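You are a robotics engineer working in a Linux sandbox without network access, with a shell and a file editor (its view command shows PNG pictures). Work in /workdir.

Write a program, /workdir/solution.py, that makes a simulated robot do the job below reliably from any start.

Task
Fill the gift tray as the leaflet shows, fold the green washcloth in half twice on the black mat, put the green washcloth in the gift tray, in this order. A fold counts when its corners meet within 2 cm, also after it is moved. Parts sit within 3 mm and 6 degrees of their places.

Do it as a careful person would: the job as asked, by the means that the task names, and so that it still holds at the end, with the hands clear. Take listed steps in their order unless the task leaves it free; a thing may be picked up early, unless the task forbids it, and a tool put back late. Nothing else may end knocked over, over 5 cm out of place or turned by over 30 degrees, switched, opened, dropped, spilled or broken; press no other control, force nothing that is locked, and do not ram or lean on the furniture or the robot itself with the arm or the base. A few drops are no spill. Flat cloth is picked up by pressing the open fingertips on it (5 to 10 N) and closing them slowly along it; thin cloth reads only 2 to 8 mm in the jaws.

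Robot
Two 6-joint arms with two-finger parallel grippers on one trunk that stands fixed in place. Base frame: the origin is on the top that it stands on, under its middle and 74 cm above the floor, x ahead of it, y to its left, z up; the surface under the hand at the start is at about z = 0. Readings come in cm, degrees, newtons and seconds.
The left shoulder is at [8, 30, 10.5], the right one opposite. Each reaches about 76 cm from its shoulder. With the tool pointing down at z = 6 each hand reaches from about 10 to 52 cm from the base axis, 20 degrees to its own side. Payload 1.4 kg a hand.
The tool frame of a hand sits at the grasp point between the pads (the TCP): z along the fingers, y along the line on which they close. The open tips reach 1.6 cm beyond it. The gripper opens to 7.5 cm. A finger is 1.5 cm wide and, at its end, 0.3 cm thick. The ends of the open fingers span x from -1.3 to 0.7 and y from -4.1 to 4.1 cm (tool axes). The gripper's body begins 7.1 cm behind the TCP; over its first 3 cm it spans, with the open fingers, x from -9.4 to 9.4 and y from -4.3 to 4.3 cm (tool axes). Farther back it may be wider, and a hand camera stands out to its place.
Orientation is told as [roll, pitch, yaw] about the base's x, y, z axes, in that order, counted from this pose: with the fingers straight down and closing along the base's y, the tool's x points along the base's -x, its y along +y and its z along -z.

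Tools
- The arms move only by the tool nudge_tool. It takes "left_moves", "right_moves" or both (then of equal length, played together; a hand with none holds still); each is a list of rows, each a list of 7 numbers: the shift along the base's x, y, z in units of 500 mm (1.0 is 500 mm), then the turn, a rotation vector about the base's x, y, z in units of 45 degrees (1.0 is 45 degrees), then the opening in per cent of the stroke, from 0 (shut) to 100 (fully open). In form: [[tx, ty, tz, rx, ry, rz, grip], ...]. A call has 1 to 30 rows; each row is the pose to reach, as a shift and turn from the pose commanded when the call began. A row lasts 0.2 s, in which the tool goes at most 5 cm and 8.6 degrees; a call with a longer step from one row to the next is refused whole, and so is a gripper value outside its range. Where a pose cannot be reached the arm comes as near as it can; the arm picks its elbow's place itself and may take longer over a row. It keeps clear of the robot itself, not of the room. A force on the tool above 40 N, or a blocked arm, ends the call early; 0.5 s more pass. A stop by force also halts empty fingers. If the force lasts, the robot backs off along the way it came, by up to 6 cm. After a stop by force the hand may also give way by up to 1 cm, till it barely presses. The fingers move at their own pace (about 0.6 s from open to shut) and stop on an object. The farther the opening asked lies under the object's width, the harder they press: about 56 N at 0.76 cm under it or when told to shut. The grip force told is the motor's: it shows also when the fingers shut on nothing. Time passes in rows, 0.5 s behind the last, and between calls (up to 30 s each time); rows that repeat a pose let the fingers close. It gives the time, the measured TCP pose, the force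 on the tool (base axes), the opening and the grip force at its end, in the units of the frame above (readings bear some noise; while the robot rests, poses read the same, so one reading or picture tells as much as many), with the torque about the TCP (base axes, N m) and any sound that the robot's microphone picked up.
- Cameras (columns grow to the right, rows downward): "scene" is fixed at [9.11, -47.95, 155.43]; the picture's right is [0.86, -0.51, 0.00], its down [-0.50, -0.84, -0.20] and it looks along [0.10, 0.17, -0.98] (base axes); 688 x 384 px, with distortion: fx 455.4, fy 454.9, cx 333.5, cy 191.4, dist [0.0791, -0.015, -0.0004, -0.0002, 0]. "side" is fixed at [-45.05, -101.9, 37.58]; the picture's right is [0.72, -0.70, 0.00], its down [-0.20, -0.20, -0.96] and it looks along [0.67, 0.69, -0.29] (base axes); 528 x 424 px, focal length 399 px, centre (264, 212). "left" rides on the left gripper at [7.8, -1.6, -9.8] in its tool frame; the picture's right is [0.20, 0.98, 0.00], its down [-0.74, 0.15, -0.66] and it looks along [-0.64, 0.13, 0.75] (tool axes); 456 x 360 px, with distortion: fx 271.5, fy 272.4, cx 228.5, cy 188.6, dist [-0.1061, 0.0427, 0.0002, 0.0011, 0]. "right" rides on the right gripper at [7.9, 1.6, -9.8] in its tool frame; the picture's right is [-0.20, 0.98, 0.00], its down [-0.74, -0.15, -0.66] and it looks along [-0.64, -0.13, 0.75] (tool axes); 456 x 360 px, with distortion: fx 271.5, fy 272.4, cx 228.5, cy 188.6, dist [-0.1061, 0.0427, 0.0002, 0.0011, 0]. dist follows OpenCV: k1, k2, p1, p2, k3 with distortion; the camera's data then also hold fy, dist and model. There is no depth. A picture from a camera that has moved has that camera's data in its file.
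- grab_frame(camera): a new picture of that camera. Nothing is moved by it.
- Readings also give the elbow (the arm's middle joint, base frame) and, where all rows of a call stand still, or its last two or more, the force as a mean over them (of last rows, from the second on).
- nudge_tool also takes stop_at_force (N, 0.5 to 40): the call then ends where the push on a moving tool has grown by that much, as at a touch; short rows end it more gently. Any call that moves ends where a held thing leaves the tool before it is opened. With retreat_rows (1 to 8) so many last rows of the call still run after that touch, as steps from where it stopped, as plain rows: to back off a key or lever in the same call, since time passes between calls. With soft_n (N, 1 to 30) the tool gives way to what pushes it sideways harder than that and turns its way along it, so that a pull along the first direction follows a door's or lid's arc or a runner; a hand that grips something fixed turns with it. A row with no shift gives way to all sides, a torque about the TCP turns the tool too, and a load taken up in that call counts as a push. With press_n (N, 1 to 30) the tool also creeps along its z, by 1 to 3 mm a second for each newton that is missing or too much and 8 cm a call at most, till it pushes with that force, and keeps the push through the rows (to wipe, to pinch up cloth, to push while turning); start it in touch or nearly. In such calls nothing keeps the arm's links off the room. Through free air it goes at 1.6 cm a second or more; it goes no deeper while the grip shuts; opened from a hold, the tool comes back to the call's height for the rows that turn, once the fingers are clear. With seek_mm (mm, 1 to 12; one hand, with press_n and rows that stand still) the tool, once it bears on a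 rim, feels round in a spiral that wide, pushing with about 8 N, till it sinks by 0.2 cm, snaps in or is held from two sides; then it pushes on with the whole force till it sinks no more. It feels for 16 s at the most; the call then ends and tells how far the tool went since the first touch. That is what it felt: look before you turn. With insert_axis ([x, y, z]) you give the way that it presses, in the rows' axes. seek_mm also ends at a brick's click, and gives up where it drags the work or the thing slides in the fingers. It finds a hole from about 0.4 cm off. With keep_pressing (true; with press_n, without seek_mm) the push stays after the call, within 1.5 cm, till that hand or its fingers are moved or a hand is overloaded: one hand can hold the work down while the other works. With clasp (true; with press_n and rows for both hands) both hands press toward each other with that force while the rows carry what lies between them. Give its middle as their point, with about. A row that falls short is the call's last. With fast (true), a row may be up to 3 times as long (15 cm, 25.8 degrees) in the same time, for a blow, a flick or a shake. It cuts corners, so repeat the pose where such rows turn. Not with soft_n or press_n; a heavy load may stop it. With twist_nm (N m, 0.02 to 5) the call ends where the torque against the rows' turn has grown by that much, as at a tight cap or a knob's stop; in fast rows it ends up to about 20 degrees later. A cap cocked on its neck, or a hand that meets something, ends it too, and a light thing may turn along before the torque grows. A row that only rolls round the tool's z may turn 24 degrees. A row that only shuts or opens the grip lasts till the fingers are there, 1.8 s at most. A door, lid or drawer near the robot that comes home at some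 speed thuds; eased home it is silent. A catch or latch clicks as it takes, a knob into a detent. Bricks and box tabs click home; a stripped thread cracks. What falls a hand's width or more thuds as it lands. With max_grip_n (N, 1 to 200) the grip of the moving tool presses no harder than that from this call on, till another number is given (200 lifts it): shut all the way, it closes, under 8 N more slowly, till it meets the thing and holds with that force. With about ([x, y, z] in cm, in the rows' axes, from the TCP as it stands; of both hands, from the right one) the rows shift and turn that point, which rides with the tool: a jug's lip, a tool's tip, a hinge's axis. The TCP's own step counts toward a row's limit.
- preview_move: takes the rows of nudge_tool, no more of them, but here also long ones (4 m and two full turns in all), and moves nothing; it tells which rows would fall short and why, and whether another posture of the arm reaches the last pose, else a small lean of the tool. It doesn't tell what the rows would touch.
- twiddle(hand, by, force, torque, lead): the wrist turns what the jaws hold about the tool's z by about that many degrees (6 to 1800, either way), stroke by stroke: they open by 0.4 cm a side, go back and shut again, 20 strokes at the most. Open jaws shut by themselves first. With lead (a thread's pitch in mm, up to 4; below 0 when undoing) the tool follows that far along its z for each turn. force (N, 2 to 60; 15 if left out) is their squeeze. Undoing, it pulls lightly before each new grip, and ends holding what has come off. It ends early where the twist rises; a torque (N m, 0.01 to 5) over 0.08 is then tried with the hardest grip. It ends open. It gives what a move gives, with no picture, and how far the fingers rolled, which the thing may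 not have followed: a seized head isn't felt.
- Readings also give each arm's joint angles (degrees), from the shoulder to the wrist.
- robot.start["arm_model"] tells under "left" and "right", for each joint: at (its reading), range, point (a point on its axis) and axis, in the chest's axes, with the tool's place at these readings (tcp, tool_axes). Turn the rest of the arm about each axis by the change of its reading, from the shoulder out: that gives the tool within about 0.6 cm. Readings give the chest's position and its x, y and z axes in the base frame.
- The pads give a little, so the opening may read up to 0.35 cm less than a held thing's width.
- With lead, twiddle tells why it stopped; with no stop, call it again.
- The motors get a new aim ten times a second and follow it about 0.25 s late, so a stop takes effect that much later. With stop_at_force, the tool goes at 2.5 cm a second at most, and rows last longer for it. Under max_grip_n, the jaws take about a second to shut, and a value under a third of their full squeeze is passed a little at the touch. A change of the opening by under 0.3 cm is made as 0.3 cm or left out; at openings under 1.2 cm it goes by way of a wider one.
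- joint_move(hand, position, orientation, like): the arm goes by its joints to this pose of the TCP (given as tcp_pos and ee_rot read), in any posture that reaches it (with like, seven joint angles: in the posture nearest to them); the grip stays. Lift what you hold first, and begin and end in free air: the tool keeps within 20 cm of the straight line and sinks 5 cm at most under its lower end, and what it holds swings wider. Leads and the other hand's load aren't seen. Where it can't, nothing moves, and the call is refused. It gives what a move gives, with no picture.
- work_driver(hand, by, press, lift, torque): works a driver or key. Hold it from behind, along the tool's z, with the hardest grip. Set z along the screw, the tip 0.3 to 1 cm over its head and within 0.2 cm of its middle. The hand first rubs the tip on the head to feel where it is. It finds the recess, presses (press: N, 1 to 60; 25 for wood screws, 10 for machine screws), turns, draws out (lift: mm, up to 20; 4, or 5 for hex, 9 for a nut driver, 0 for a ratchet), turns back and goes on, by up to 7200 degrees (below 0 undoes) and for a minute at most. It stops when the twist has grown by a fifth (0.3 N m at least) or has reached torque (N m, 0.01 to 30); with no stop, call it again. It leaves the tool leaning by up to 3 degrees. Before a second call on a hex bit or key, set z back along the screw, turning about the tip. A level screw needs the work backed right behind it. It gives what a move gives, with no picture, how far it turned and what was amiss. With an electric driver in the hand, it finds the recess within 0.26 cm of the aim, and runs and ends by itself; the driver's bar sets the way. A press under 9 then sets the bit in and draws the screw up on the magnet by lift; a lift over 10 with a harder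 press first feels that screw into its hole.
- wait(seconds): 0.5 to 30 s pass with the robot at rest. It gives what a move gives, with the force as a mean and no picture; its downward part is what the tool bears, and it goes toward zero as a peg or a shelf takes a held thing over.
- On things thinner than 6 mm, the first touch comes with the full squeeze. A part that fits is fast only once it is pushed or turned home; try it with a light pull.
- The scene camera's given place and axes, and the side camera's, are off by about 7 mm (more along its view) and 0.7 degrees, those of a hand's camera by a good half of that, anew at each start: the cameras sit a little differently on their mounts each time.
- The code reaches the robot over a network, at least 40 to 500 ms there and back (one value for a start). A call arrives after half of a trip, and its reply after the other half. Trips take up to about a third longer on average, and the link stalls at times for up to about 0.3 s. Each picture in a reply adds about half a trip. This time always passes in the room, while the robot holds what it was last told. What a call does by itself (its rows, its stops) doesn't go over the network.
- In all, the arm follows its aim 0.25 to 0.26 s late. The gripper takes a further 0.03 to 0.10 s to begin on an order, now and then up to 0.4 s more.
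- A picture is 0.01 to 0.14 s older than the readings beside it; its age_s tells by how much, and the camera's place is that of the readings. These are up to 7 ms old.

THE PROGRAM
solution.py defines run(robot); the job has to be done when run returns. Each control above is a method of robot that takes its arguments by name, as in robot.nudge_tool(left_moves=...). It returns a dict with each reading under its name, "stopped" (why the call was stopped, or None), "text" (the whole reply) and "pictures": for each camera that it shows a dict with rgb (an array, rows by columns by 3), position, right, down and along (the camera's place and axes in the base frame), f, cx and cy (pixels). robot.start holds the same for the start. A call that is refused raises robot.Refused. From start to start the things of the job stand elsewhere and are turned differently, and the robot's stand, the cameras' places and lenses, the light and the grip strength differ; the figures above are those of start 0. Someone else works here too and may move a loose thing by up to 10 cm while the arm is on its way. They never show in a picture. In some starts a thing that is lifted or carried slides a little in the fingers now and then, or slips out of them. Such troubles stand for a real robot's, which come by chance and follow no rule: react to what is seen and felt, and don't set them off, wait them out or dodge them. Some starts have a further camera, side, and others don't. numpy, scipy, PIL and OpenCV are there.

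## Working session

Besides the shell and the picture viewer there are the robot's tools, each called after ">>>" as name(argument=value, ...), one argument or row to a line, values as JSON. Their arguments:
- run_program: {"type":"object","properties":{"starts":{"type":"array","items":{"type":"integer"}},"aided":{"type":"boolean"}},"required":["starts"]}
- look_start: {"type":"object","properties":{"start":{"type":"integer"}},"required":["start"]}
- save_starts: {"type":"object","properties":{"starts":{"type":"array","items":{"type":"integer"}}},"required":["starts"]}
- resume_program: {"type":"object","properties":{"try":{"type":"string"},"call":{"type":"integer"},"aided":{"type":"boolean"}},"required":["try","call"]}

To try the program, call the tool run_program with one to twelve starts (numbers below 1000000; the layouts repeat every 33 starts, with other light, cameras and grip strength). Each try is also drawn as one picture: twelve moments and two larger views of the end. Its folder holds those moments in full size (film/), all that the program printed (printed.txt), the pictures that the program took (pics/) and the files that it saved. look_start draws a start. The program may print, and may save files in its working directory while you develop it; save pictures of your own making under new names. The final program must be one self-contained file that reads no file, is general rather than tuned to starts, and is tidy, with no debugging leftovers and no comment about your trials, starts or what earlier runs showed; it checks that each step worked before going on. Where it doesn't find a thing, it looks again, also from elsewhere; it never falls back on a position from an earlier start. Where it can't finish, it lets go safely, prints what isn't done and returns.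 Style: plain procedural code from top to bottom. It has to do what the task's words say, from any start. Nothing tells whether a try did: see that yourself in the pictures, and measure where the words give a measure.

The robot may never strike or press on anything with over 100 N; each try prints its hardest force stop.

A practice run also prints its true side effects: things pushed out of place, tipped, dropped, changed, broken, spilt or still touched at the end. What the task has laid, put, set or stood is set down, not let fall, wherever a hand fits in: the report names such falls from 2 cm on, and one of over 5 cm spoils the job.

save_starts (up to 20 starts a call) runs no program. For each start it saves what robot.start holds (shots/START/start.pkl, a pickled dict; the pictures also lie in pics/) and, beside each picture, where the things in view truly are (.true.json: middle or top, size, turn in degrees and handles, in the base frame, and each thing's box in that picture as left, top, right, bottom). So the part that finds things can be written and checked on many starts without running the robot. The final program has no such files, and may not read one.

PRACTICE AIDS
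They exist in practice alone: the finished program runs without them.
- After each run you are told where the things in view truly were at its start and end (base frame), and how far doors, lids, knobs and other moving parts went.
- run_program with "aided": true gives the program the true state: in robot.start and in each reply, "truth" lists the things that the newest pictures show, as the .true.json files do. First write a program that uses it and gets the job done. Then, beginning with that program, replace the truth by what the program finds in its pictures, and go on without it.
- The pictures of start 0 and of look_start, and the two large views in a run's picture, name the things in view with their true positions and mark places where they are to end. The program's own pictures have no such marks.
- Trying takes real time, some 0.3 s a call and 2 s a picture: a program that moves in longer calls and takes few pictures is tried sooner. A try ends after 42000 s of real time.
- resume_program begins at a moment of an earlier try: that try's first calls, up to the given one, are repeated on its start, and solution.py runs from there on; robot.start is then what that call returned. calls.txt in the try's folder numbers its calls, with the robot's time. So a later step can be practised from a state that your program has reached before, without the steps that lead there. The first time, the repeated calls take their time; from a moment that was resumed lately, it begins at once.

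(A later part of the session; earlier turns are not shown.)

```bash
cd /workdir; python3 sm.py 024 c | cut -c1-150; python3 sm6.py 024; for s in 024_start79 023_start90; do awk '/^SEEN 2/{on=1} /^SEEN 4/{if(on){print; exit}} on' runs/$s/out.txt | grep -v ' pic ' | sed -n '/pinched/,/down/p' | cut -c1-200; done
```

```text
79 0.3 2.1 g0.35/0.35 F1(-1.1 -1.0|-0.4 -0.2) g0.81 [1.2 -2.1|-0.5 -0.4|-0.1 -2.8]=2.8 g0.87 [-0.6 -2.6|-1.3 0.0|-1.4 -2.5]=2.9
85 0.3 2.1 g0.36/0.59 F1(-1.3 -0.9|-0.5 -0.3) g0.87 [1.2 -2.1|-0.6 -0.4|0.0 -3.1]=3.1 g0.85 [0.3 -3.5|-0.7 -0.7|-0.7 -3.0]=3.5
90 0.3 2.1 g0.55/0.6 F1(-0.7 -1.1|-0.5 0.0) g0.6 [0.2 -1.6|-0.6 -0.3|-0.8 -2.1]=2.2 g0.93 [-0.2 -3.0|-0.5 -1.1|-0.8 -2.9]=3.0
112 -0.2 2.1 g0.56/0.36 F1(-1.0 -1.1|-0.8 -0.1) g0.78 [0.4 -2.3|-1.0 -0.9|-0.6 -3.1]=3.2 g0.91 [0.7 -3.4|-0.3 -1.5|0.1 -3.3]=3.5
118 -0.2 2.1 g0.62/0.25 g0.67/0.28 g0.36/0.28 g0.56/0.56 F1(-0.6 -1.2|-1.4 -0.8) g0.81 [-0.4 -2.0|-1.4 -0.7|-1.5 -2.9]=3.3 g0.87 [-1.1 -3.4|-1.3 -1.4|
123 -0.2 2.1 g0.58/0.36 F1(-1.0 -0.9|-0.9 -0.3) g0.86 [0.7 -2.3|-1.0 -0.4|-0.7 -2.8]=2.9 g0.84 [0.5 -3.9|-1.0 -1.5|-0.7 -3.9]=4.0
145 0.3 1.3 g0.35/0.33 F1(-1.0 -1.2|0.0 0.0) g0.86 [1.5 -2.4|-0.4 -0.6|0.3 -2.8]=2.8 g0.9 [0.0 -3.4|-0.9 -0.9|-0.5 -3.3]=3.4
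151 0.3 1.3 g0.58/0.56 F1(-0.6 -0.9|0.0 0.2) g0.82 [0.6 -1.3|-0.3 0.1|0.1 -2.3]=2.4 g0.91 [-0.3 -2.2|-0.8 -0.1|-0.8 -2.0]=2.2
156 0.3 1.3 g0.58/0.35 F1(-0.3 -0.6|-0.1 0.0) g0.84 [0.7 -1.5|-0.3 -0.2|0.0 -2.6]=2.6 g0.78 [2.6 -20.0|2.8 -18.1|2.5 -20.2]=20.4
178 -0.2 1.3 g0.35/0.32 F1(-0.7 -0.9|-0.7 -0.3) g0.84 [0.7 -2.1|-0.8 -0.4|-0.6 -2.6]=2.7 g0.75 [3.2 -21.1|2.9 -18.7|2.5 -21.1]=21.3
184 -0.2 1.3 g0.36/0.31 F1(-0.8 -0.9|-0.4 0.0) g0.75 [1.1 -1.8|-0.5 -0.3|0.1 -2.6]=2.6 g1.12 [-0.1 -2.7|-0.7 -0.8|-0.7 -2.5]=2.7
189 -0.2 1.3 g0.35/0.35 F1(-1.0 -1.0|-0.5 -0.5) g0.68 [1.0 -2.6|-0.8 -0.7|-0.3 -3.2]=3.2 g1.15 [4.3 -19.7|3.2 -17.8|3.4 -20.2]=20.5
024   79 g 0.35 0.35 off  0.1 spring -0.0  0.2 down  1.9 -1.0  1.0 -> -1.1 -1.0  1.2 || g 0.35 0.32 off -0.0 spring -0.1 -0.0 down  3.2  1.8  1.2 -> -0.4 -0.2  1.0
024   85 g 0.36 0.36 off -0.1 spring  0.2  0.2 down  1.7 -0.8  0.5 -> -1.3 -0.9  1.1 || g 0.59 0.34 off -0.1 spring -0.1 -0.5 down  3.1  1.5  1.4 -> -0.5 -0.3  1.1
024   90 g 0.55 0.50 off -0.1 spring  0.0  0.0 down  2.0 -1.3  0.7 -> -0.7 -1.1  1.3 || g 0.60 0.35 off  0.0 spring -0.0  0.0 down  3.2  1.9  1.6 -> -0.5  0.0  1.2
024  112 g 0.56 0.51 off -0.1 spring -0.2  0.0 down  1.8 -1.1  0.6 -> -1.0 -1.1  1.2 || g 0.36 0.34 off -0.1 spring -0.2 -0.2 down  2.6  1.7  1.6 -> -0.8 -0.1  1.2
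024  118 g 0.56 0.50 off -0.2 spring -0.2 -0.1 down  2.3 -1.2  0.7 -> -0.6 -1.2  1.4 || g 0.56 0.50 off -0.0 spring -0.5 -0.1 down  2.8  2.0  3.6 -> -1.4 -0.8  0.1
024  123 g 0.58 0.36 off -0.1 spring  0.0  0.2 down  1.8 -0.9  0.6 -> -1.0 -0.9  1.1 || g 0.36 0.36 off  0.0 spring -0.2 -0.2 down  2.7  1.5  1.6 -> -0.9 -0.3  1.2
024  145 g 0.35 0.35 off -0.2 spring -0.1 -0.1 down  1.6 -1.2  0.6 -> -1.0 -1.2  1.2 || g 0.33 0.33 off -0.1 spring -0.2  0.0 down  2.9  1.6  1.3 ->  0.0  0.0  1.4
024  151 g 0.58 0.35 off -0.1 spring  0.2  0.2 down  1.7 -1.0  0.6 -> -0.6 -0.9  1.3 || g 0.56 0.30 off -0.0 spring  0.0 -0.1 down  2.8  1.7  0.9 ->  0.0  0.2  1.5
024  156 g 0.58 0.35 off -0.3 spring  0.1  0.1 down  1.6 -0.5  0.6 -> -0.3 -0.6  1.4 || g 0.35 0.32 off -0.2 spring  0.1 -0.1 down  2.8  1.7  1.1 -> -0.1  0.0  1.3
024  178 g 0.35 0.35 off  0.0 spring -0.0 -0.1 down  1.7 -1.0  0.7 -> -0.7 -0.9  1.3 || g 0.32 0.29 off  0.0 spring  0.0 -0.3 down  2.3  1.2  1.1 -> -0.7 -0.3  1.2
024  184 g 0.36 0.35 off  0.1 spring  0.1  0.1 down  1.9 -0.9  0.7 -> -0.8 -0.9  1.2 || g 0.31 0.29 off -0.1 spring -0.2  0.0 down  2.5  1.5  1.0 -> -0.4  0.0  1.2
024  189 g 0.35 0.35 off -0.1 spring  0.2  0.1 down  1.7 -1.0  0.5 -> -1.0 -1.0  1.2 || g 0.35 0.33 off -0.1 spring -0.1  0.0 down  2.5  1.1  1.3 -> -0.5 -0.5  1.2
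pinched (array([-0.12,  0.66,  0.57]), 0.81)
held  TRUE [[16.6, 44.9, 2.3], [16.4, 17.6, 0.6], [16.0, 17.4, 1.6], [14.8, 43.9, 3.7]] f1 2.1 0.4 all 27.5
#54 t=88.8 12r 38s  | l [21.28, 26.66, 9.19] [1.5, 0.3, 2.4] F[0.5, 0.6, 1.3] g0.7  
target left False [2.25 0.24 0.  ]
#56 t=90.8 5r 25s  | l [21.89, 19.96, 4.76] [3.0, -0.3, 3.2] F[0.8, 1.1, -0.9] g0.7  
#57 t=91.5 1r 10s  | l [22.02, 19.9, 4.81] [2.9, -0.6, 3.4] F[-1.0, 1.4, -0.9] g0.7  
above (array([-0.02,  0.03, -0.12]), 0.7)
#58 t=92.5 2r 13s  | l [22.43, 19.63, 3.71] [2.3, -1.5, 3.5] F[2.1, -1.1, 3.2] g0.7  
landed (array([ 0.4 , -0.24,  0.31]), 0.7)
down  TRUE [[18.1, 21.1, 3.7], [16.4, 17.6, 0.6], [15.9, 17.3, 1.4], [16.9, 16.0, 4.6]] f1 5.2 0.6 all 5.2
pinched (array([-0.16,  0.54,  0.71]), 0.8)
held  TRUE [[17.4, 42.7, 3.7], [16.9, 16.3, 0.6], [17.3, 17.2, 2.2], [15.9, 41.2, 4.3]] f1 2.1 1.0 all 26.4
#55 t=113.2 12r 44s  | l [22.24, 25.83, 9.16] [-0.9, -2.9, 3.8] F[-2.3, 2.7, -2.4] g0.75  
target left False [1.37 0.34 0.  ]
#57 t=115.9 5r 28s  | l [22.37, 19.23, 3.57] [0.2, -2.1, 5.5] F[1.1, 3.0, 1.1] g0.75  
#58 t=117.2 1r 21s  | l [22.42, 19.25, 3.44] [-0.1, -2.2, 5.4] F[2.5, -1.7, 2.7] g0.75  
#59 t=118.3 1r 15s  | l [22.37, 19.17, 3.41] [-0.2, -2.2, 5.2] F[2.4, 0.3, 1.0] g0.75  
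#60 t=119.4 1r 16s  | l [22.37, 19.14, 3.38] [-0.3, -2.3, 5.3] F[-1.7, 3.6, 2.5] g0.75  
landed (array([-0.11,  0.2 , -0.07]), 0.75)
down  TRUE [[18.8, 18.9, 5.2], [16.9, 16.3, 0.6], [17.2, 16.8, 1.7], [17.1, 16.4, 3.1]] f1 3.0 0.6 all 3.2
```

```bash
cd /workdir && ls && cat build.sh && wc -l src/*.py && diff -u src_bak_ctx11/a_core.py src/a_core.py; diff -u src_bak_ctx11/g_cloth.py src/g_cloth.py
```

```text
__pycache__
all.txt
build.sh
c35.pkl
c38.pkl
cal.pkl
cal2.pkl
cs.py
cv.py
ed.py
fallen016.pkl
final_v1.py
fits016.pkl
geo.py
layouts.pkl
lint.py
mont.py
mv.py
o1.txt
o2.txt
off.py
pics
rp.py
runs
shots
sm.py
sm2.py
sm3.py
sm4.py
sm5.py
sm6.py
solution.py
src
src_bak_ctx10
src_bak_ctx11
src_bak_ctx6
src_bak_ctx7
start0
t1.py
t10.py
t11.py
t12.py
t13.py
t14.py
t15.py
t16.py
t17.py
t18.py
t19.py
t2.py
t20.py
t21.py
t22.py
t23.py
t24.py
t25.py
t26.py
t27.py
t28.py
t29.py
t3.py
t30.py
t31.py
t32.py
t33.py
t34.py
t35.py
t36.py
t37.py
t38.py
t39.py
t4.py
t40.py
t41.py
t42.py
t43.py
t44.py
t45.py
t46.py
t47.py
t48.py
t49.py
t5.py
t50.py
t51.py
t52.py
t53.py
t54.py
t55.py
t56.py
t57.py
t58.py
t59.py
t6.py
t60.py
t61.py
t62.py
t63.py
t64.py
t65.py
t66.py
t67.py
t68.py
t69.py
t7.py
t70.py
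t71.py
t72.py
t73.py
t8.py
t9.py
up.py
v
#!/bin/bash
# build.sh            -> final program;  build.sh dev [exp.py] -> with logging wrapper
cd /workdir
if [ -z "$1" ]; then cat src/[a-w]_*.py | grep -v '^ *log(' | grep -v 'view.fit = fit' > solution.py
else (cat src/[a-w]_*.py; echo; echo "MAIN = globals().get('run')"; cat src/dev.py; [ -n "$2" ] && cat src/xlib.py src/$2) > solution.py; fi
python3 -m py_compile solution.py && echo built $(wc -l < solution.py) lines
   267 src/a_core.py
   337 src/b_fit.py
   223 src/c_motion.py
   333 src/d_find.py
    46 src/dev.py
    62 src/dev0.py
   129 src/e_survey.py
    36 src/exp.py
   350 src/f_parts.py
   400 src/g_cloth.py
    33 src/w_run.py
    30 src/x1.py
    59 src/x10.py
    19 src/x11.py
    49 src/x2.py
    73 src/x3.py
    71 src/x4.py
    80 src/x5.py
    12 src/x6.py
    25 src/x7.py
    24 src/x8.py
     0 src/x9.py
    23 src/xlib.py
  2681 total
--- src_bak_ctx11/a_core.py	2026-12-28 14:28:08.404295576 +0000
+++ src/a_core.py	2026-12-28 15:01:33.403384657 +0000
@@ -59,13 +59,16 @@
 #   lead: by what share of the stroke the hand runs ahead, since the soft arm lags
 #   lean, force, gap: the hand's lean, its push, and the least gap of a good pinch
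 PINCHES = {
-    1: SimpleNamespace(depth=3.2, margin=1.1, pile=0.3, tilt=5, lead=0.12,
+    1: SimpleNamespace(depth=3.2, margin=1.1, pile=0.3, tilt=5, lead=0.055,
                        lean=18, force=7, gap=0.29),
-    2: SimpleNamespace(depth=3.6, margin=1.4, pile=0.5, tilt=10, lead=0.0,
+    2: SimpleNamespace(depth=3.6, margin=1.4, pile=0.5, tilt=10, lead=0.05,
                        lean=3, force=7, gap=0.55),
-    4: SimpleNamespace(depth=5.2, margin=1.3, pile=1.25, tilt=22, lead=0.05,
+    4: SimpleNamespace(depth=5.2, margin=1.3, pile=1.25, tilt=22, lead=0.11,
                        lean=5, force=4, gap=0.62)}
 PINCH_ATTEMPTS = 5
+SPLAY, STRETCH_LEAD, STRETCH_DEPTH = 0.07, 0.0, 0.7
+LAST_DROP = 1.5
+SIDE_IN = {'left': 1.3, 'right': 1.3}
 
 # By how many degrees the folded cloth twists as it hangs from its corner.
 TWIST = 5
--- src_bak_ctx11/g_cloth.py	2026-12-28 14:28:08.404272682 +0000
+++ src/g_cloth.py	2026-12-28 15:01:33.402187124 +0000
@@ -128,7 +128,7 @@
     style, gap = pinch.style, max(gap, 0.8)
     tilt = min(np.arcsin(min(style.pile / gap, 1)), np.radians(style.tilt))
     rise = max(gap / 2 * np.sin(tilt), 0.6 * style.pile - gap / 2 * np.sin(tilt))
-    back = gap / 2 * np.cos(tilt) - style.lead * (pinch.opening - gap)
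+    back = gap / 2 * np.cos(tilt) - pinch.lead * (pinch.opening - gap)
     return tips_pose(pinch.inner - back * pinch.inward + (height + rise) * UP,
                      pinch.inward, pinch.side, pinch.lean, np.degrees(tilt))
 
@@ -157,7 +157,9 @@
     It reaches further in after a miss, and where the outstretched arm gives way more.
     """
     style, leans = PINCHES[layers], np.arange(-12, 43, 3)
-    extra = 0.2 * attempt + np.interp(norm(edge - state.base[hand]), [45, 62], [0, 0.7])
+    outward = (edge - state.base[hand]) * FLAT
+    stretch = np.interp(norm(outward), [45, 62], [0, 1])
+    extra = 0.2 * attempt + STRETCH_DEPTH * stretch
 
     def best_lean(*poses):
         poses = np.array(poses)
@@ -172,6 +174,7 @@
         depth = min(style.depth + extra + abs(skew) / 35, OPEN - style.margin)
         pinch = SimpleNamespace(layers=layers, style=style, edge=edge, inward=way, side=side,
                                 inner=edge + depth * way, lean=leans,
+                                lead=style.lead + STRETCH_LEAD * stretch - SPLAY * unit(outward) @ way,
                                 opening=depth + margin_at(edge, way, style), **aims)
         tips, direction = landing(pinch)
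         pinch.lean, first = best_lean(pinch_pose(pinch, pinch.opening + 0.8),
@@ -280,10 +283,10 @@
 
 
 def arc_of(hand, pinch, first):
-    """The way from the pinch over the cloth to the landing."""
+    """The way from the pinch over the cloth to just above the landing."""
     shares = np.linspace(0, 1, 17)[1:, None]
     last = tips_pose(*landing(pinch), pinch.side, pinch.last_lean)
-    lifts = pinch.height * np.minimum(2.5 * np.minimum(shares, 1 - shares), 1)
+    lifts = np.clip(2.5 * pinch.height * np.minimum(shares, 1 - shares), LAST_DROP, pinch.height)
     return eased(hand, shifted(between(first, last, len(shares)), lifts * UP))
 
 
@@ -303,14 +306,17 @@
     for hand, pinch in pinches.items():
         view = look(hand)
         if register(view):
-            corner, sure = corner_near(view, pinch.target, pinch.outward, pinch.layers, 2.5)
+            corner, sure = corner_near(view, pinch.target, pinch.outward, pinch.layers, 4)
             log('target', hand, sure, corner is not None and corner - pinch.target)
             if sure:
                 pinch.target = corner
         arcs[hand] = aim(view, arc_of(hand, pinch, firsts[hand])[11:])
     carry(arcs)
-    settle({hand: arc[-1] for hand, arc in arcs.items()}, 0.25)
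-    log('landed', *[(hand_pose(hand)[:3, 3] - arc[-1, :3, 3], finger_gap(hand)) for hand, arc in arcs.items()])
+    settle({hand: arc[-1] for hand, arc in arcs.items()}, 0.2)
+    log('above', *[(hand_pose(hand)[:3, 3] - arc[-1, :3, 3], finger_gap(hand)) for hand, arc in arcs.items()])
+    sinking = translation(np.outer([0.5, 1], -LAST_DROP * UP))
+    nudge({hand: rows_for(np.eye(4), sinking, 0) for hand in pinches})
+    log('landed', *[(hand_pose(hand)[:3, 3] - arc[-1, :3, 3] + LAST_DROP * UP, finger_gap(hand)) for hand, arc in arcs.items()])
     log('down', *[dev_look(hand) for hand in pinches], cloth_truth())
     lift_off(list(pinches))
     return True
@@ -321,7 +327,7 @@
     for attempt in range(PINCH_ATTEMPTS):
         ahead, left = axes_of(corners)
         pinches = {
-            hand: plan_pinch(hand, 1, corners[far] - 1.3 * SIDE[hand] * left, -ahead, attempt,
+            hand: plan_pinch(hand, 1, corners[far] - SIDE_IN[hand] * SIDE[hand] * left, -ahead, attempt,
                              folds=True, height=8, source=corners[far], target=corners[near],
                              outward=diagonals_of(corners)[near],
                              shift=-1.4 * ahead - inset * left + 1.0 * UP)
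```

```bash
cd /workdir && cat src/g_cloth.py
```

```text
# ---------------------------------------------------------------- seeing the washcloth
# The cloth's corners are listed near left, near right, far right, far left.

def nearest_hand(point):
    return min(SIDE, key=lambda hand: norm(point - state.base[hand]))


def rest_pose(hand):
    return eased(hand, [tool_pose(state.base[hand] * FLAT + [24, 0, 14], 0, 10)])[0]


def at_rest(hand):
    return norm(hand_pose(hand)[:3, 3] - rest_pose(hand)[:3, 3]) < 3


def rest(hands):
    """Lifts these hands out of the way, in front of their shoulders."""
    for hand in hands:
        if not at_rest(hand):
            travel({hand: rest_pose(hand)})


def work_alone(hand):
    rest([other for other in SIDE if other != hand])


def look_down_on(point, hand, turn):
    work_alone(hand)
    offset = (point - state.base[hand]) * FLAT
    short = np.interp(norm(offset), [20, 40], [0, 2.5])
    poses = eased(hand, tool_pose(point * FLAT - short * unit(offset) + 12 * UP,
                                  heading(hand, point) + turn + np.array([0, 25, -25])))
    return look_from(hand, poses[np.minimum(clearance(hand, poses, OPEN), 1.5).argmax()])


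def footprint(view, grid, layers):
    """Which of these places on the ground are under the cloth, and which are in sight."""
    pixels = [pixels_of(view, grid + height * UP) for height in (0.05, PILE_HEIGHT[layers] + 0.05)]
    green = np.min([sample(paint(view, 'cloth'), where) for where in pixels], 0) > 0.5
    seen = np.all([in_sight(view, where) for where in pixels], 0)
    _, labels, stats, _ = cv2.connectedComponentsWithStats(
        cv2.morphologyEx((green & seen).astype(np.uint8), cv2.MORPH_OPEN, np.ones((3, 3))))
    return (labels > 0) & (stats[labels, cv2.CC_STAT_AREA] > 150), seen


def outermost(view, grid, outward, layers):
    """The cloth's outermost point among these places, and whether it is in plain sight."""
    cloth, seen = footprint(view, grid, layers)
    if not cloth.any():
        return None, False
    reach = np.where(cloth, grid @ outward, -np.inf)
    point = grid[reach > reach.max() - 0.1].mean(0) + 0.05 * outward
    inside = reach.max() < (grid @ outward).max() - 0.5
    return point, inside and seen[norm(grid - point) < 0.7].all()


def corner_near(view, guess, outward, layers, reach):
    steps = np.linspace(-reach, reach, int(20 * reach) + 1)
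    corner, sure = outermost(view, guess + grid_of(steps, steps), outward, layers)
    return corner, sure and abs(corner - guess).max() < reach - 0.5


def find_corner(guess, outward, layers, hand):
    for turn in (0, 30, -30, 0, 30):
        view = look_down_on(guess, hand, turn)
        corner, sure = corner_near(view, guess, outward, layers, 8)
        if view.registered and sure:
            return corner
        if corner is None:
            guess = guess - 6 * outward
        elif view.registered:
            guess = corner
    raise GiveUp('a corner of the washcloth is not to be seen')


def see_cloth(guesses, layers):
    """Looks down on each corner of the cloth and returns them; a bad fold shows as a long side."""
    found = np.zeros((4, 3))
    for hand in sorted(SIDE, key=at_rest):
        for k, outward in enumerate(diagonals_of(guesses)):
            if nearest_hand(guesses[k]) == hand:
                found[k] = from_mat(find_corner(guesses[k], outward, layers, hand))
    log('SEEN', layers, (found + TRUE_MAT())[:, :2].ravel(), sides_of(found), cloth_truth())
    sides = sides_of(found)
    if (sides > 1.06 * PILE_SIDES[layers]).any() or (sides < PILE_SIDES[layers] - 4.5).any():
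        raise GiveUp(f'the washcloth does not lie square: its sides are {sides.round(1)} cm')
    return on_mat(found)


def axes_of(corners):
    """The cloth's directions away from the robot and to its left."""
    ahead, left = CORNER_SIGNS[:, :2].T @ corners * FLAT
    ahead = unit(unit(ahead) + np.cross(unit(left), UP))
    return ahead, np.cross(UP, ahead)


def diagonals_of(corners):
    return unit(CORNER_SIGNS[:, :2] @ np.array(axes_of(corners)))


def sides_of(corners):
    """The lengths of the near, right, far and left side."""
    return norm(corners - np.roll(corners, -1, 0))


# ---------------------------------------------------------------- handling the washcloth

def turned(direction, angle):
    return Rotation.from_rotvec(UP * angle, degrees=True).apply(direction)


def tips_pose(point, inward, side, lean, tilt=0.0):
    """The hand with its tips on the point, closing along inward and facing to one side of it.

    The tilt lifts the inner finger.
    """
    level = tool_pose(point, yaw_of(inward) + 90 * side, lean)[..., :3, :3]
    turn = Rotation.from_rotvec(np.cross(inward, UP) * tilt, degrees=True).as_matrix() @ level
    return make_pose(point - TIP * turn[..., 2], turn)


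def tips_of(hand):
    return apply(hand_pose(hand), [0, 0, TIP])


def pinch_pose(pinch, gap, height=0.0):
    """The hand at this gap, with the inner finger on the cloth and the outer one on the mat."""
    style, gap = pinch.style, max(gap, 0.8)
    tilt = min(np.arcsin(min(style.pile / gap, 1)), np.radians(style.tilt))
    rise = max(gap / 2 * np.sin(tilt), 0.6 * style.pile - gap / 2 * np.sin(tilt))
    back = gap / 2 * np.cos(tilt) - pinch.lead * (pinch.opening - gap)
    return tips_pose(pinch.inner - back * pinch.inward + (height + rise) * UP,
                     pinch.inward, pinch.side, pinch.lean, np.degrees(tilt))


def margin_at(edge, inward, style):
    """How far beside the cloth the outer finger can stand without hooking the mat's edge."""
    margins = np.arange(0.45, style.margin + 0.01, 0.05)
    fits = (abs(from_mat(edge - margins[:, None] * inward)) < MAT_SIZE / 2 - 0.45)[:, :2].all(1)
    return margins[fits].max(initial=margins[0])


def landing(pinch):
    """Where the tips go, and their direction there, to lay the source corner on the target."""
    offset, inward = pinch.inner - pinch.source, pinch.inward
    if pinch.folds:
        way = unit(pinch.target - pinch.source)
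        offset, inward = offset - 2 * (offset @ way) * way, 2 * (inward @ way) * way - inward
    else:
        offset, inward = turned(offset, pinch.turn), turned(inward, pinch.turn)
    return pinch.target + offset + pinch.shift, inward


def plan_pinch(hand, layers, edge, inward, attempt, **aims):
    """How the hand best stands to pinch the cloth at this point of its edge and to lay it down.

    It reaches further in after a miss, and where the outstretched arm gives way more.
    """
    style, leans = PINCHES[layers], np.arange(-12, 43, 3)
    outward = (edge - state.base[hand]) * FLAT
    stretch = np.interp(norm(outward), [45, 62], [0, 1])
    extra = 0.2 * attempt + STRETCH_DEPTH * stretch

    def best_lean(*poses):
        poses = np.array(poses)
        room = np.min([clearance(hand, row, style.depth + 1) for row in poses], 0)
        costs = (((leans - style.lean) / 15) ** 2 + 10 * np.maximum(0.8 - room, 0)
                 + 100 * ~reachable(hand, poses).all(0))
        return leans[costs.argmin()], costs.min()

    options = []
    for side, skew in product((1, -1), (0, 10, -10, 20, -20, 30, -30)):
        way = turned(inward, skew)
        depth = min(style.depth + extra + abs(skew) / 35, OPEN - style.margin)
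        pinch = SimpleNamespace(layers=layers, style=style, edge=edge, inward=way, side=side,
                                inner=edge + depth * way, lean=leans,
                                lead=style.lead + STRETCH_LEAD * stretch - SPLAY * unit(outward) @ way,
                                opening=depth + margin_at(edge, way, style), **aims)
        tips, direction = landing(pinch)
        pinch.lean, first = best_lean(pinch_pose(pinch, pinch.opening + 0.8),
                                      pinch_pose(pinch, 0, 1))
        pinch.last_lean, last = best_lean(tips_pose(tips, direction, side, leans),
                                          tips_pose(tips + 2 * UP, direction, side, leans))
        options.append((first + last + (skew / 10) ** 2, pinch))
    cost, pinch = min(options, key=lambda option: option[0])
    if cost > 100:
        raise GiveUp('the washcloth is out of reach')
    return pinch


def hover(pinches):
    """Brings the open hands just over their edges and measures those anew.

    Returns the pictures, or None if an edge is not where it was seen.
    """
    for hand, pinch in pinches.items():
        if norm(pinch.edge - state.base[hand]) > 55:
            look_down_on(pinch.edge, hand, 0)
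    state.opening.update({hand: pinch.opening for hand, pinch in pinches.items()})
    travel({hand: eased(hand, [pinch_pose(pinch, pinch.opening, 3)])[0]
            for hand, pinch in pinches.items()})
    views = {hand: look(hand) for hand in pinches}
    offsets = grid_of(np.linspace(-4, 4, 81), np.linspace(-0.5, 0.5, 11))
    for hand, pinch in pinches.items():
        register(views[hand])
        strip = pinch.edge + offsets @ [pinch.inward, np.cross(UP, pinch.inward), UP]
        edge, sure = outermost(views[hand], strip, -pinch.inward, pinch.layers)
        off = np.inf if edge is None else (edge - pinch.edge) @ pinch.inward
        log('hover', hand, 'lean', pinch.lean, pinch.last_lean, sure, 'off %.2f open %.2f' % (off, pinch.opening), 'reg %.2f %d' % (views[hand].fit.share, views[hand].fit.count))
        if abs(off) > 1.5:
            return None
        edge = pinch.edge + sure * off * pinch.inward
        depth = finger_gap(hand) - margin_at(edge, pinch.inward, pinch.style)
        pinch.inner = edge + depth * pinch.inward
    return views


def close_on(pinches, views):
    """Presses the open fingertips on the cloth and sweeps the outer finger to the inner one."""
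    goals = {hand: aim(views[hand], pinch_pose(pinch, pinch.opening, 1.0))
             for hand, pinch in pinches.items()}
    follow({hand: [goal] for hand, goal in goals.items()})
    settle(goals, 0.2)
    force = max(pinch.style.force for pinch in pinches.values())
    press_down(pinches, force, 5, max_grip_n=200)
    log('touch', *[tips_of(hand) - pinch_pose(pinch, pinch.opening)[:3] @ [0, 0, TIP, 1] for hand, pinch in pinches.items()])
    state.opening.update({hand: 0.0 for hand in pinches})
    for _ in range(4):
        count, rows = max(int((max(map(finger_gap, pinches)) - 1.6) / 0.35), 0), {}
        for hand, pinch in pinches.items():
            gaps = np.linspace(finger_gap(hand), min(finger_gap(hand), 1.6), count + 1)
            poses = np.array([pinch_pose(pinch, gap) for gap in [*gaps, gaps[-1]]])
            rows[hand] = rows_for(poses[0], poses[1:], np.r_[gaps[1:], 0])
        if not nudge(rows, press_n=force, insert_axis=DOWN):
            break
    log('pinched', *[(tips_of(hand) - pinch.inner, finger_gap(hand)) for hand, pinch in pinches.items()])
    log('held', *[dev_look(hand) for hand in pinches], cloth_truth())


def spread_out(hand, inward, style):
    """Lets go with the inner finger standing, so that the outer one smooths the edge flat."""
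    gaps = np.linspace(1.3, style.depth + 1, 9)
    state.opening[hand] = gaps[-1]
    nudge({hand: rows_for(np.eye(4), translation(-(gaps[:, None] - 0.8) / 2 * inward), gaps)})
    log('opened', dev_look(hand), cloth_truth())
    follow({hand: eased(hand, [shifted(hand_pose(hand), 7 * UP)])}, step=2)


def take_cloth(pinches):
    """Pinches the cloth with these hands; if one gets no good hold, all let go again."""
    views = hover(pinches)
    if views is None:
        return False
    close_on(pinches, views)
    if all(pinch.style.gap < finger_gap(hand) < 2 for hand, pinch in pinches.items()):
        return True
    for hand, pinch in pinches.items():
        spread_out(hand, pinch.inward, pinch.style)
    return False


def carry(paths, step=3.5):
    """Takes the pinched cloth along these paths; returns whether every hand still holds it."""
    for _ in range(4):
        stopped = follow(paths, step)
        if min(finger_gap(hand) for hand in paths) < 0.12:
            return False
        if not stopped:
            break
        done = min(norm(path[:, :3, 3] - hand_pose(hand)[:3, 3]).argmin()
                   for hand, path in paths.items())
        paths = {hand: path[min(done + 1, len(path) - 1):] for hand, path in paths.items()}
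    return True


def lift_off(hands):
    """Opens the fingers a little and draws them up out of the cloth."""
    lifts, gaps = np.array([0.1, 0.2, 0.3, 1, 2.5, 4.5, 7]), np.array([1.4, 2.2, 3, 3, 3, 3, 3])
    state.opening.update({hand: gaps[-1] for hand in hands})
    paths = {hand: eased(hand, shifted(hand_pose(hand), lifts[:, None] * UP)) for hand in hands}
    if nudge({hand: rows_for(hand_pose(hand), path, gaps) for hand, path in paths.items()}):
        follow({hand: path[-1:] for hand, path in paths.items()})


def arc_of(hand, pinch, first):
    """The way from the pinch over the cloth to just above the landing."""
    shares = np.linspace(0, 1, 17)[1:, None]
    last = tips_pose(*landing(pinch), pinch.side, pinch.last_lean)
    lifts = np.clip(2.5 * pinch.height * np.minimum(shares, 1 - shares), LAST_DROP, pinch.height)
    return eased(hand, shifted(between(first, last, len(shares)), lifts * UP))


def fold_over(pinches):
    """Lays the pinched edge on the opposite one, which is measured again on the way.

    If the cloth slips out of a hand, it is laid back and False is returned.
    """
    firsts = {hand: tips_pose(tips_of(hand), pinch.inward, pinch.side, pinch.lean)
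              for hand, pinch in pinches.items()}
    if not carry({hand: arc_of(hand, pinch, firsts[hand])[:11] for hand, pinch in pinches.items()}):
        follow({hand: eased(hand, [shifted(first, 6 * UP), shifted(first, 0.5 * UP)])
                for hand, first in firsts.items()})
        lift_off(list(pinches))
        return False
    arcs = {}
    for hand, pinch in pinches.items():
        view = look(hand)
        if register(view):
            corner, sure = corner_near(view, pinch.target, pinch.outward, pinch.layers, 4)
            log('target', hand, sure, corner is not None and corner - pinch.target)
            if sure:
                pinch.target = corner
        arcs[hand] = aim(view, arc_of(hand, pinch, firsts[hand])[11:])
    carry(arcs)
    settle({hand: arc[-1] for hand, arc in arcs.items()}, 0.2)
    log('above', *[(hand_pose(hand)[:3, 3] - arc[-1, :3, 3], finger_gap(hand)) for hand, arc in arcs.items()])
    sinking = translation(np.outer([0.5, 1], -LAST_DROP * UP))
    nudge({hand: rows_for(np.eye(4), sinking, 0) for hand in pinches})
    log('landed', *[(hand_pose(hand)[:3, 3] - arc[-1, :3, 3] + LAST_DROP * UP, finger_gap(hand)) for hand, arc in arcs.items()])
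    log('down', *[dev_look(hand) for hand in pinches], cloth_truth())
    lift_off(list(pinches))
    return True


def first_fold(corners):
    """Folds the far half onto the near half with both hands; returns the new outline."""
    for attempt in range(PINCH_ATTEMPTS):
        ahead, left = axes_of(corners)
        pinches = {
            hand: plan_pinch(hand, 1, corners[far] - SIDE_IN[hand] * SIDE[hand] * left, -ahead, attempt,
                             folds=True, height=8, source=corners[far], target=corners[near],
                             outward=diagonals_of(corners)[near],
                             shift=-1.4 * ahead - inset * left + 1.0 * UP)
            for hand, near, far, inset in (('left', 0, 3, 0.7), ('right', 1, 2, 0.0))}
        if take_cloth(pinches) and fold_over(pinches):
            return see_cloth((corners + corners[[0, 1, 1, 0]]) / 2, 2)
        corners = see_cloth(corners, 1)
    raise GiveUp('the washcloth cannot be pinched')


def second_fold(corners):
    """Folds the left half onto the right half with the left hand; returns the new outline."""
    for attempt in range(PINCH_ATTEMPTS):
        ahead, left = axes_of(corners)
        work_alone('left')
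        pinch = plan_pinch('left', 2, corners[0] + 6.1 * ahead, -left, attempt,
                           folds=True, height=9, source=corners[0], target=corners[1],
                           outward=diagonals_of(corners)[1], shift=-1.7 * left + 1.7 * UP)
        if take_cloth({'left': pinch}) and fold_over({'left': pinch}):
            return see_cloth((corners + corners[[1, 1, 2, 2]]) / 2, 4)
        corners = see_cloth(corners, 2)
    raise GiveUp('the folded washcloth cannot be pinched')


def lay_in_bay(hand, pinch):
    """Lifts the pinched edge high over the tray's wall and draws it down onto the bay's floor.

    Returns False if the cloth slips out as it is lifted.
    """
    first, (last, inward), height = tips_of(hand), landing(pinch), pinch.height
    across = np.cross(pinch.inward, UP) * ((last - first) @ np.cross(pinch.inward, UP))
    steps = [(first + 0.15 * across, height / 2 + 1, pinch.inward, pinch.style.tilt),
             (first + 0.5 * across - pinch.inward, height, pinch.inward, 20),
             (first + across - 5 * pinch.inward, height, inward, 15),
             (last + 8 * pinch.inward, height, inward, 15),
             (last + 4 * pinch.inward, 0.7 * height + 0.5, inward, 12),
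             (last + 1.5 * pinch.inward, 3.2, inward, 8), (last, last[2], inward, 5)]
    path = eased(hand, [tips_pose(point * FLAT + level * UP, way, pinch.side, pinch.last_lean, tilt)
                        for point, level, way, tilt in steps])
    lifted = carry({hand: path[:4]}, step=2)
    log('aloft', finger_gap(hand), dev_look(hand), cloth_truth())
    if lifted and carry({hand: path[4:]}, step=2):
        press_down([hand], 4, 2)
    log('laid', tips_of(hand) - last, finger_gap(hand), dev_look(hand), cloth_truth())
    spread_out(hand, inward, pinch.style)
    return lifted


def put_in_tray(corners):
    """Takes the folded cloth by its loose corners and lays it in the bay.

    Hanging from that corner it twists, so the hand turns the other way.
    """
    goals = on_tray(BAY_CENTRE + CORNER_SIGNS * 6.7)
    for attempt in range(PINCH_ATTEMPTS):
        ahead, left = axes_of(corners)
        hand = 'right' if norm(corners[1] - state.base['right']) < 35 else 'left'
        work_alone(hand)
        pinch = plan_pinch(hand, 4, corners[1] + 2.4 * ahead, left, attempt,
                           folds=False, height=9, source=corners[1], target=goals[1],
                           turn=tray_yaw() - yaw_of(ahead) - TWIST,
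                           shift=0.8 * ahead - 0.3 * left + 1.3 * UP)
        if take_cloth({hand: pinch}) and lay_in_bay(hand, pinch):
            if to_box(see_cloth(goals, 4), *bay_box()).max() > 1.0:
                raise GiveUp("the washcloth hangs over the bay's wall")
            return
        corners = see_cloth(corners, 4)
    raise GiveUp('the folded washcloth cannot be pinched')
```

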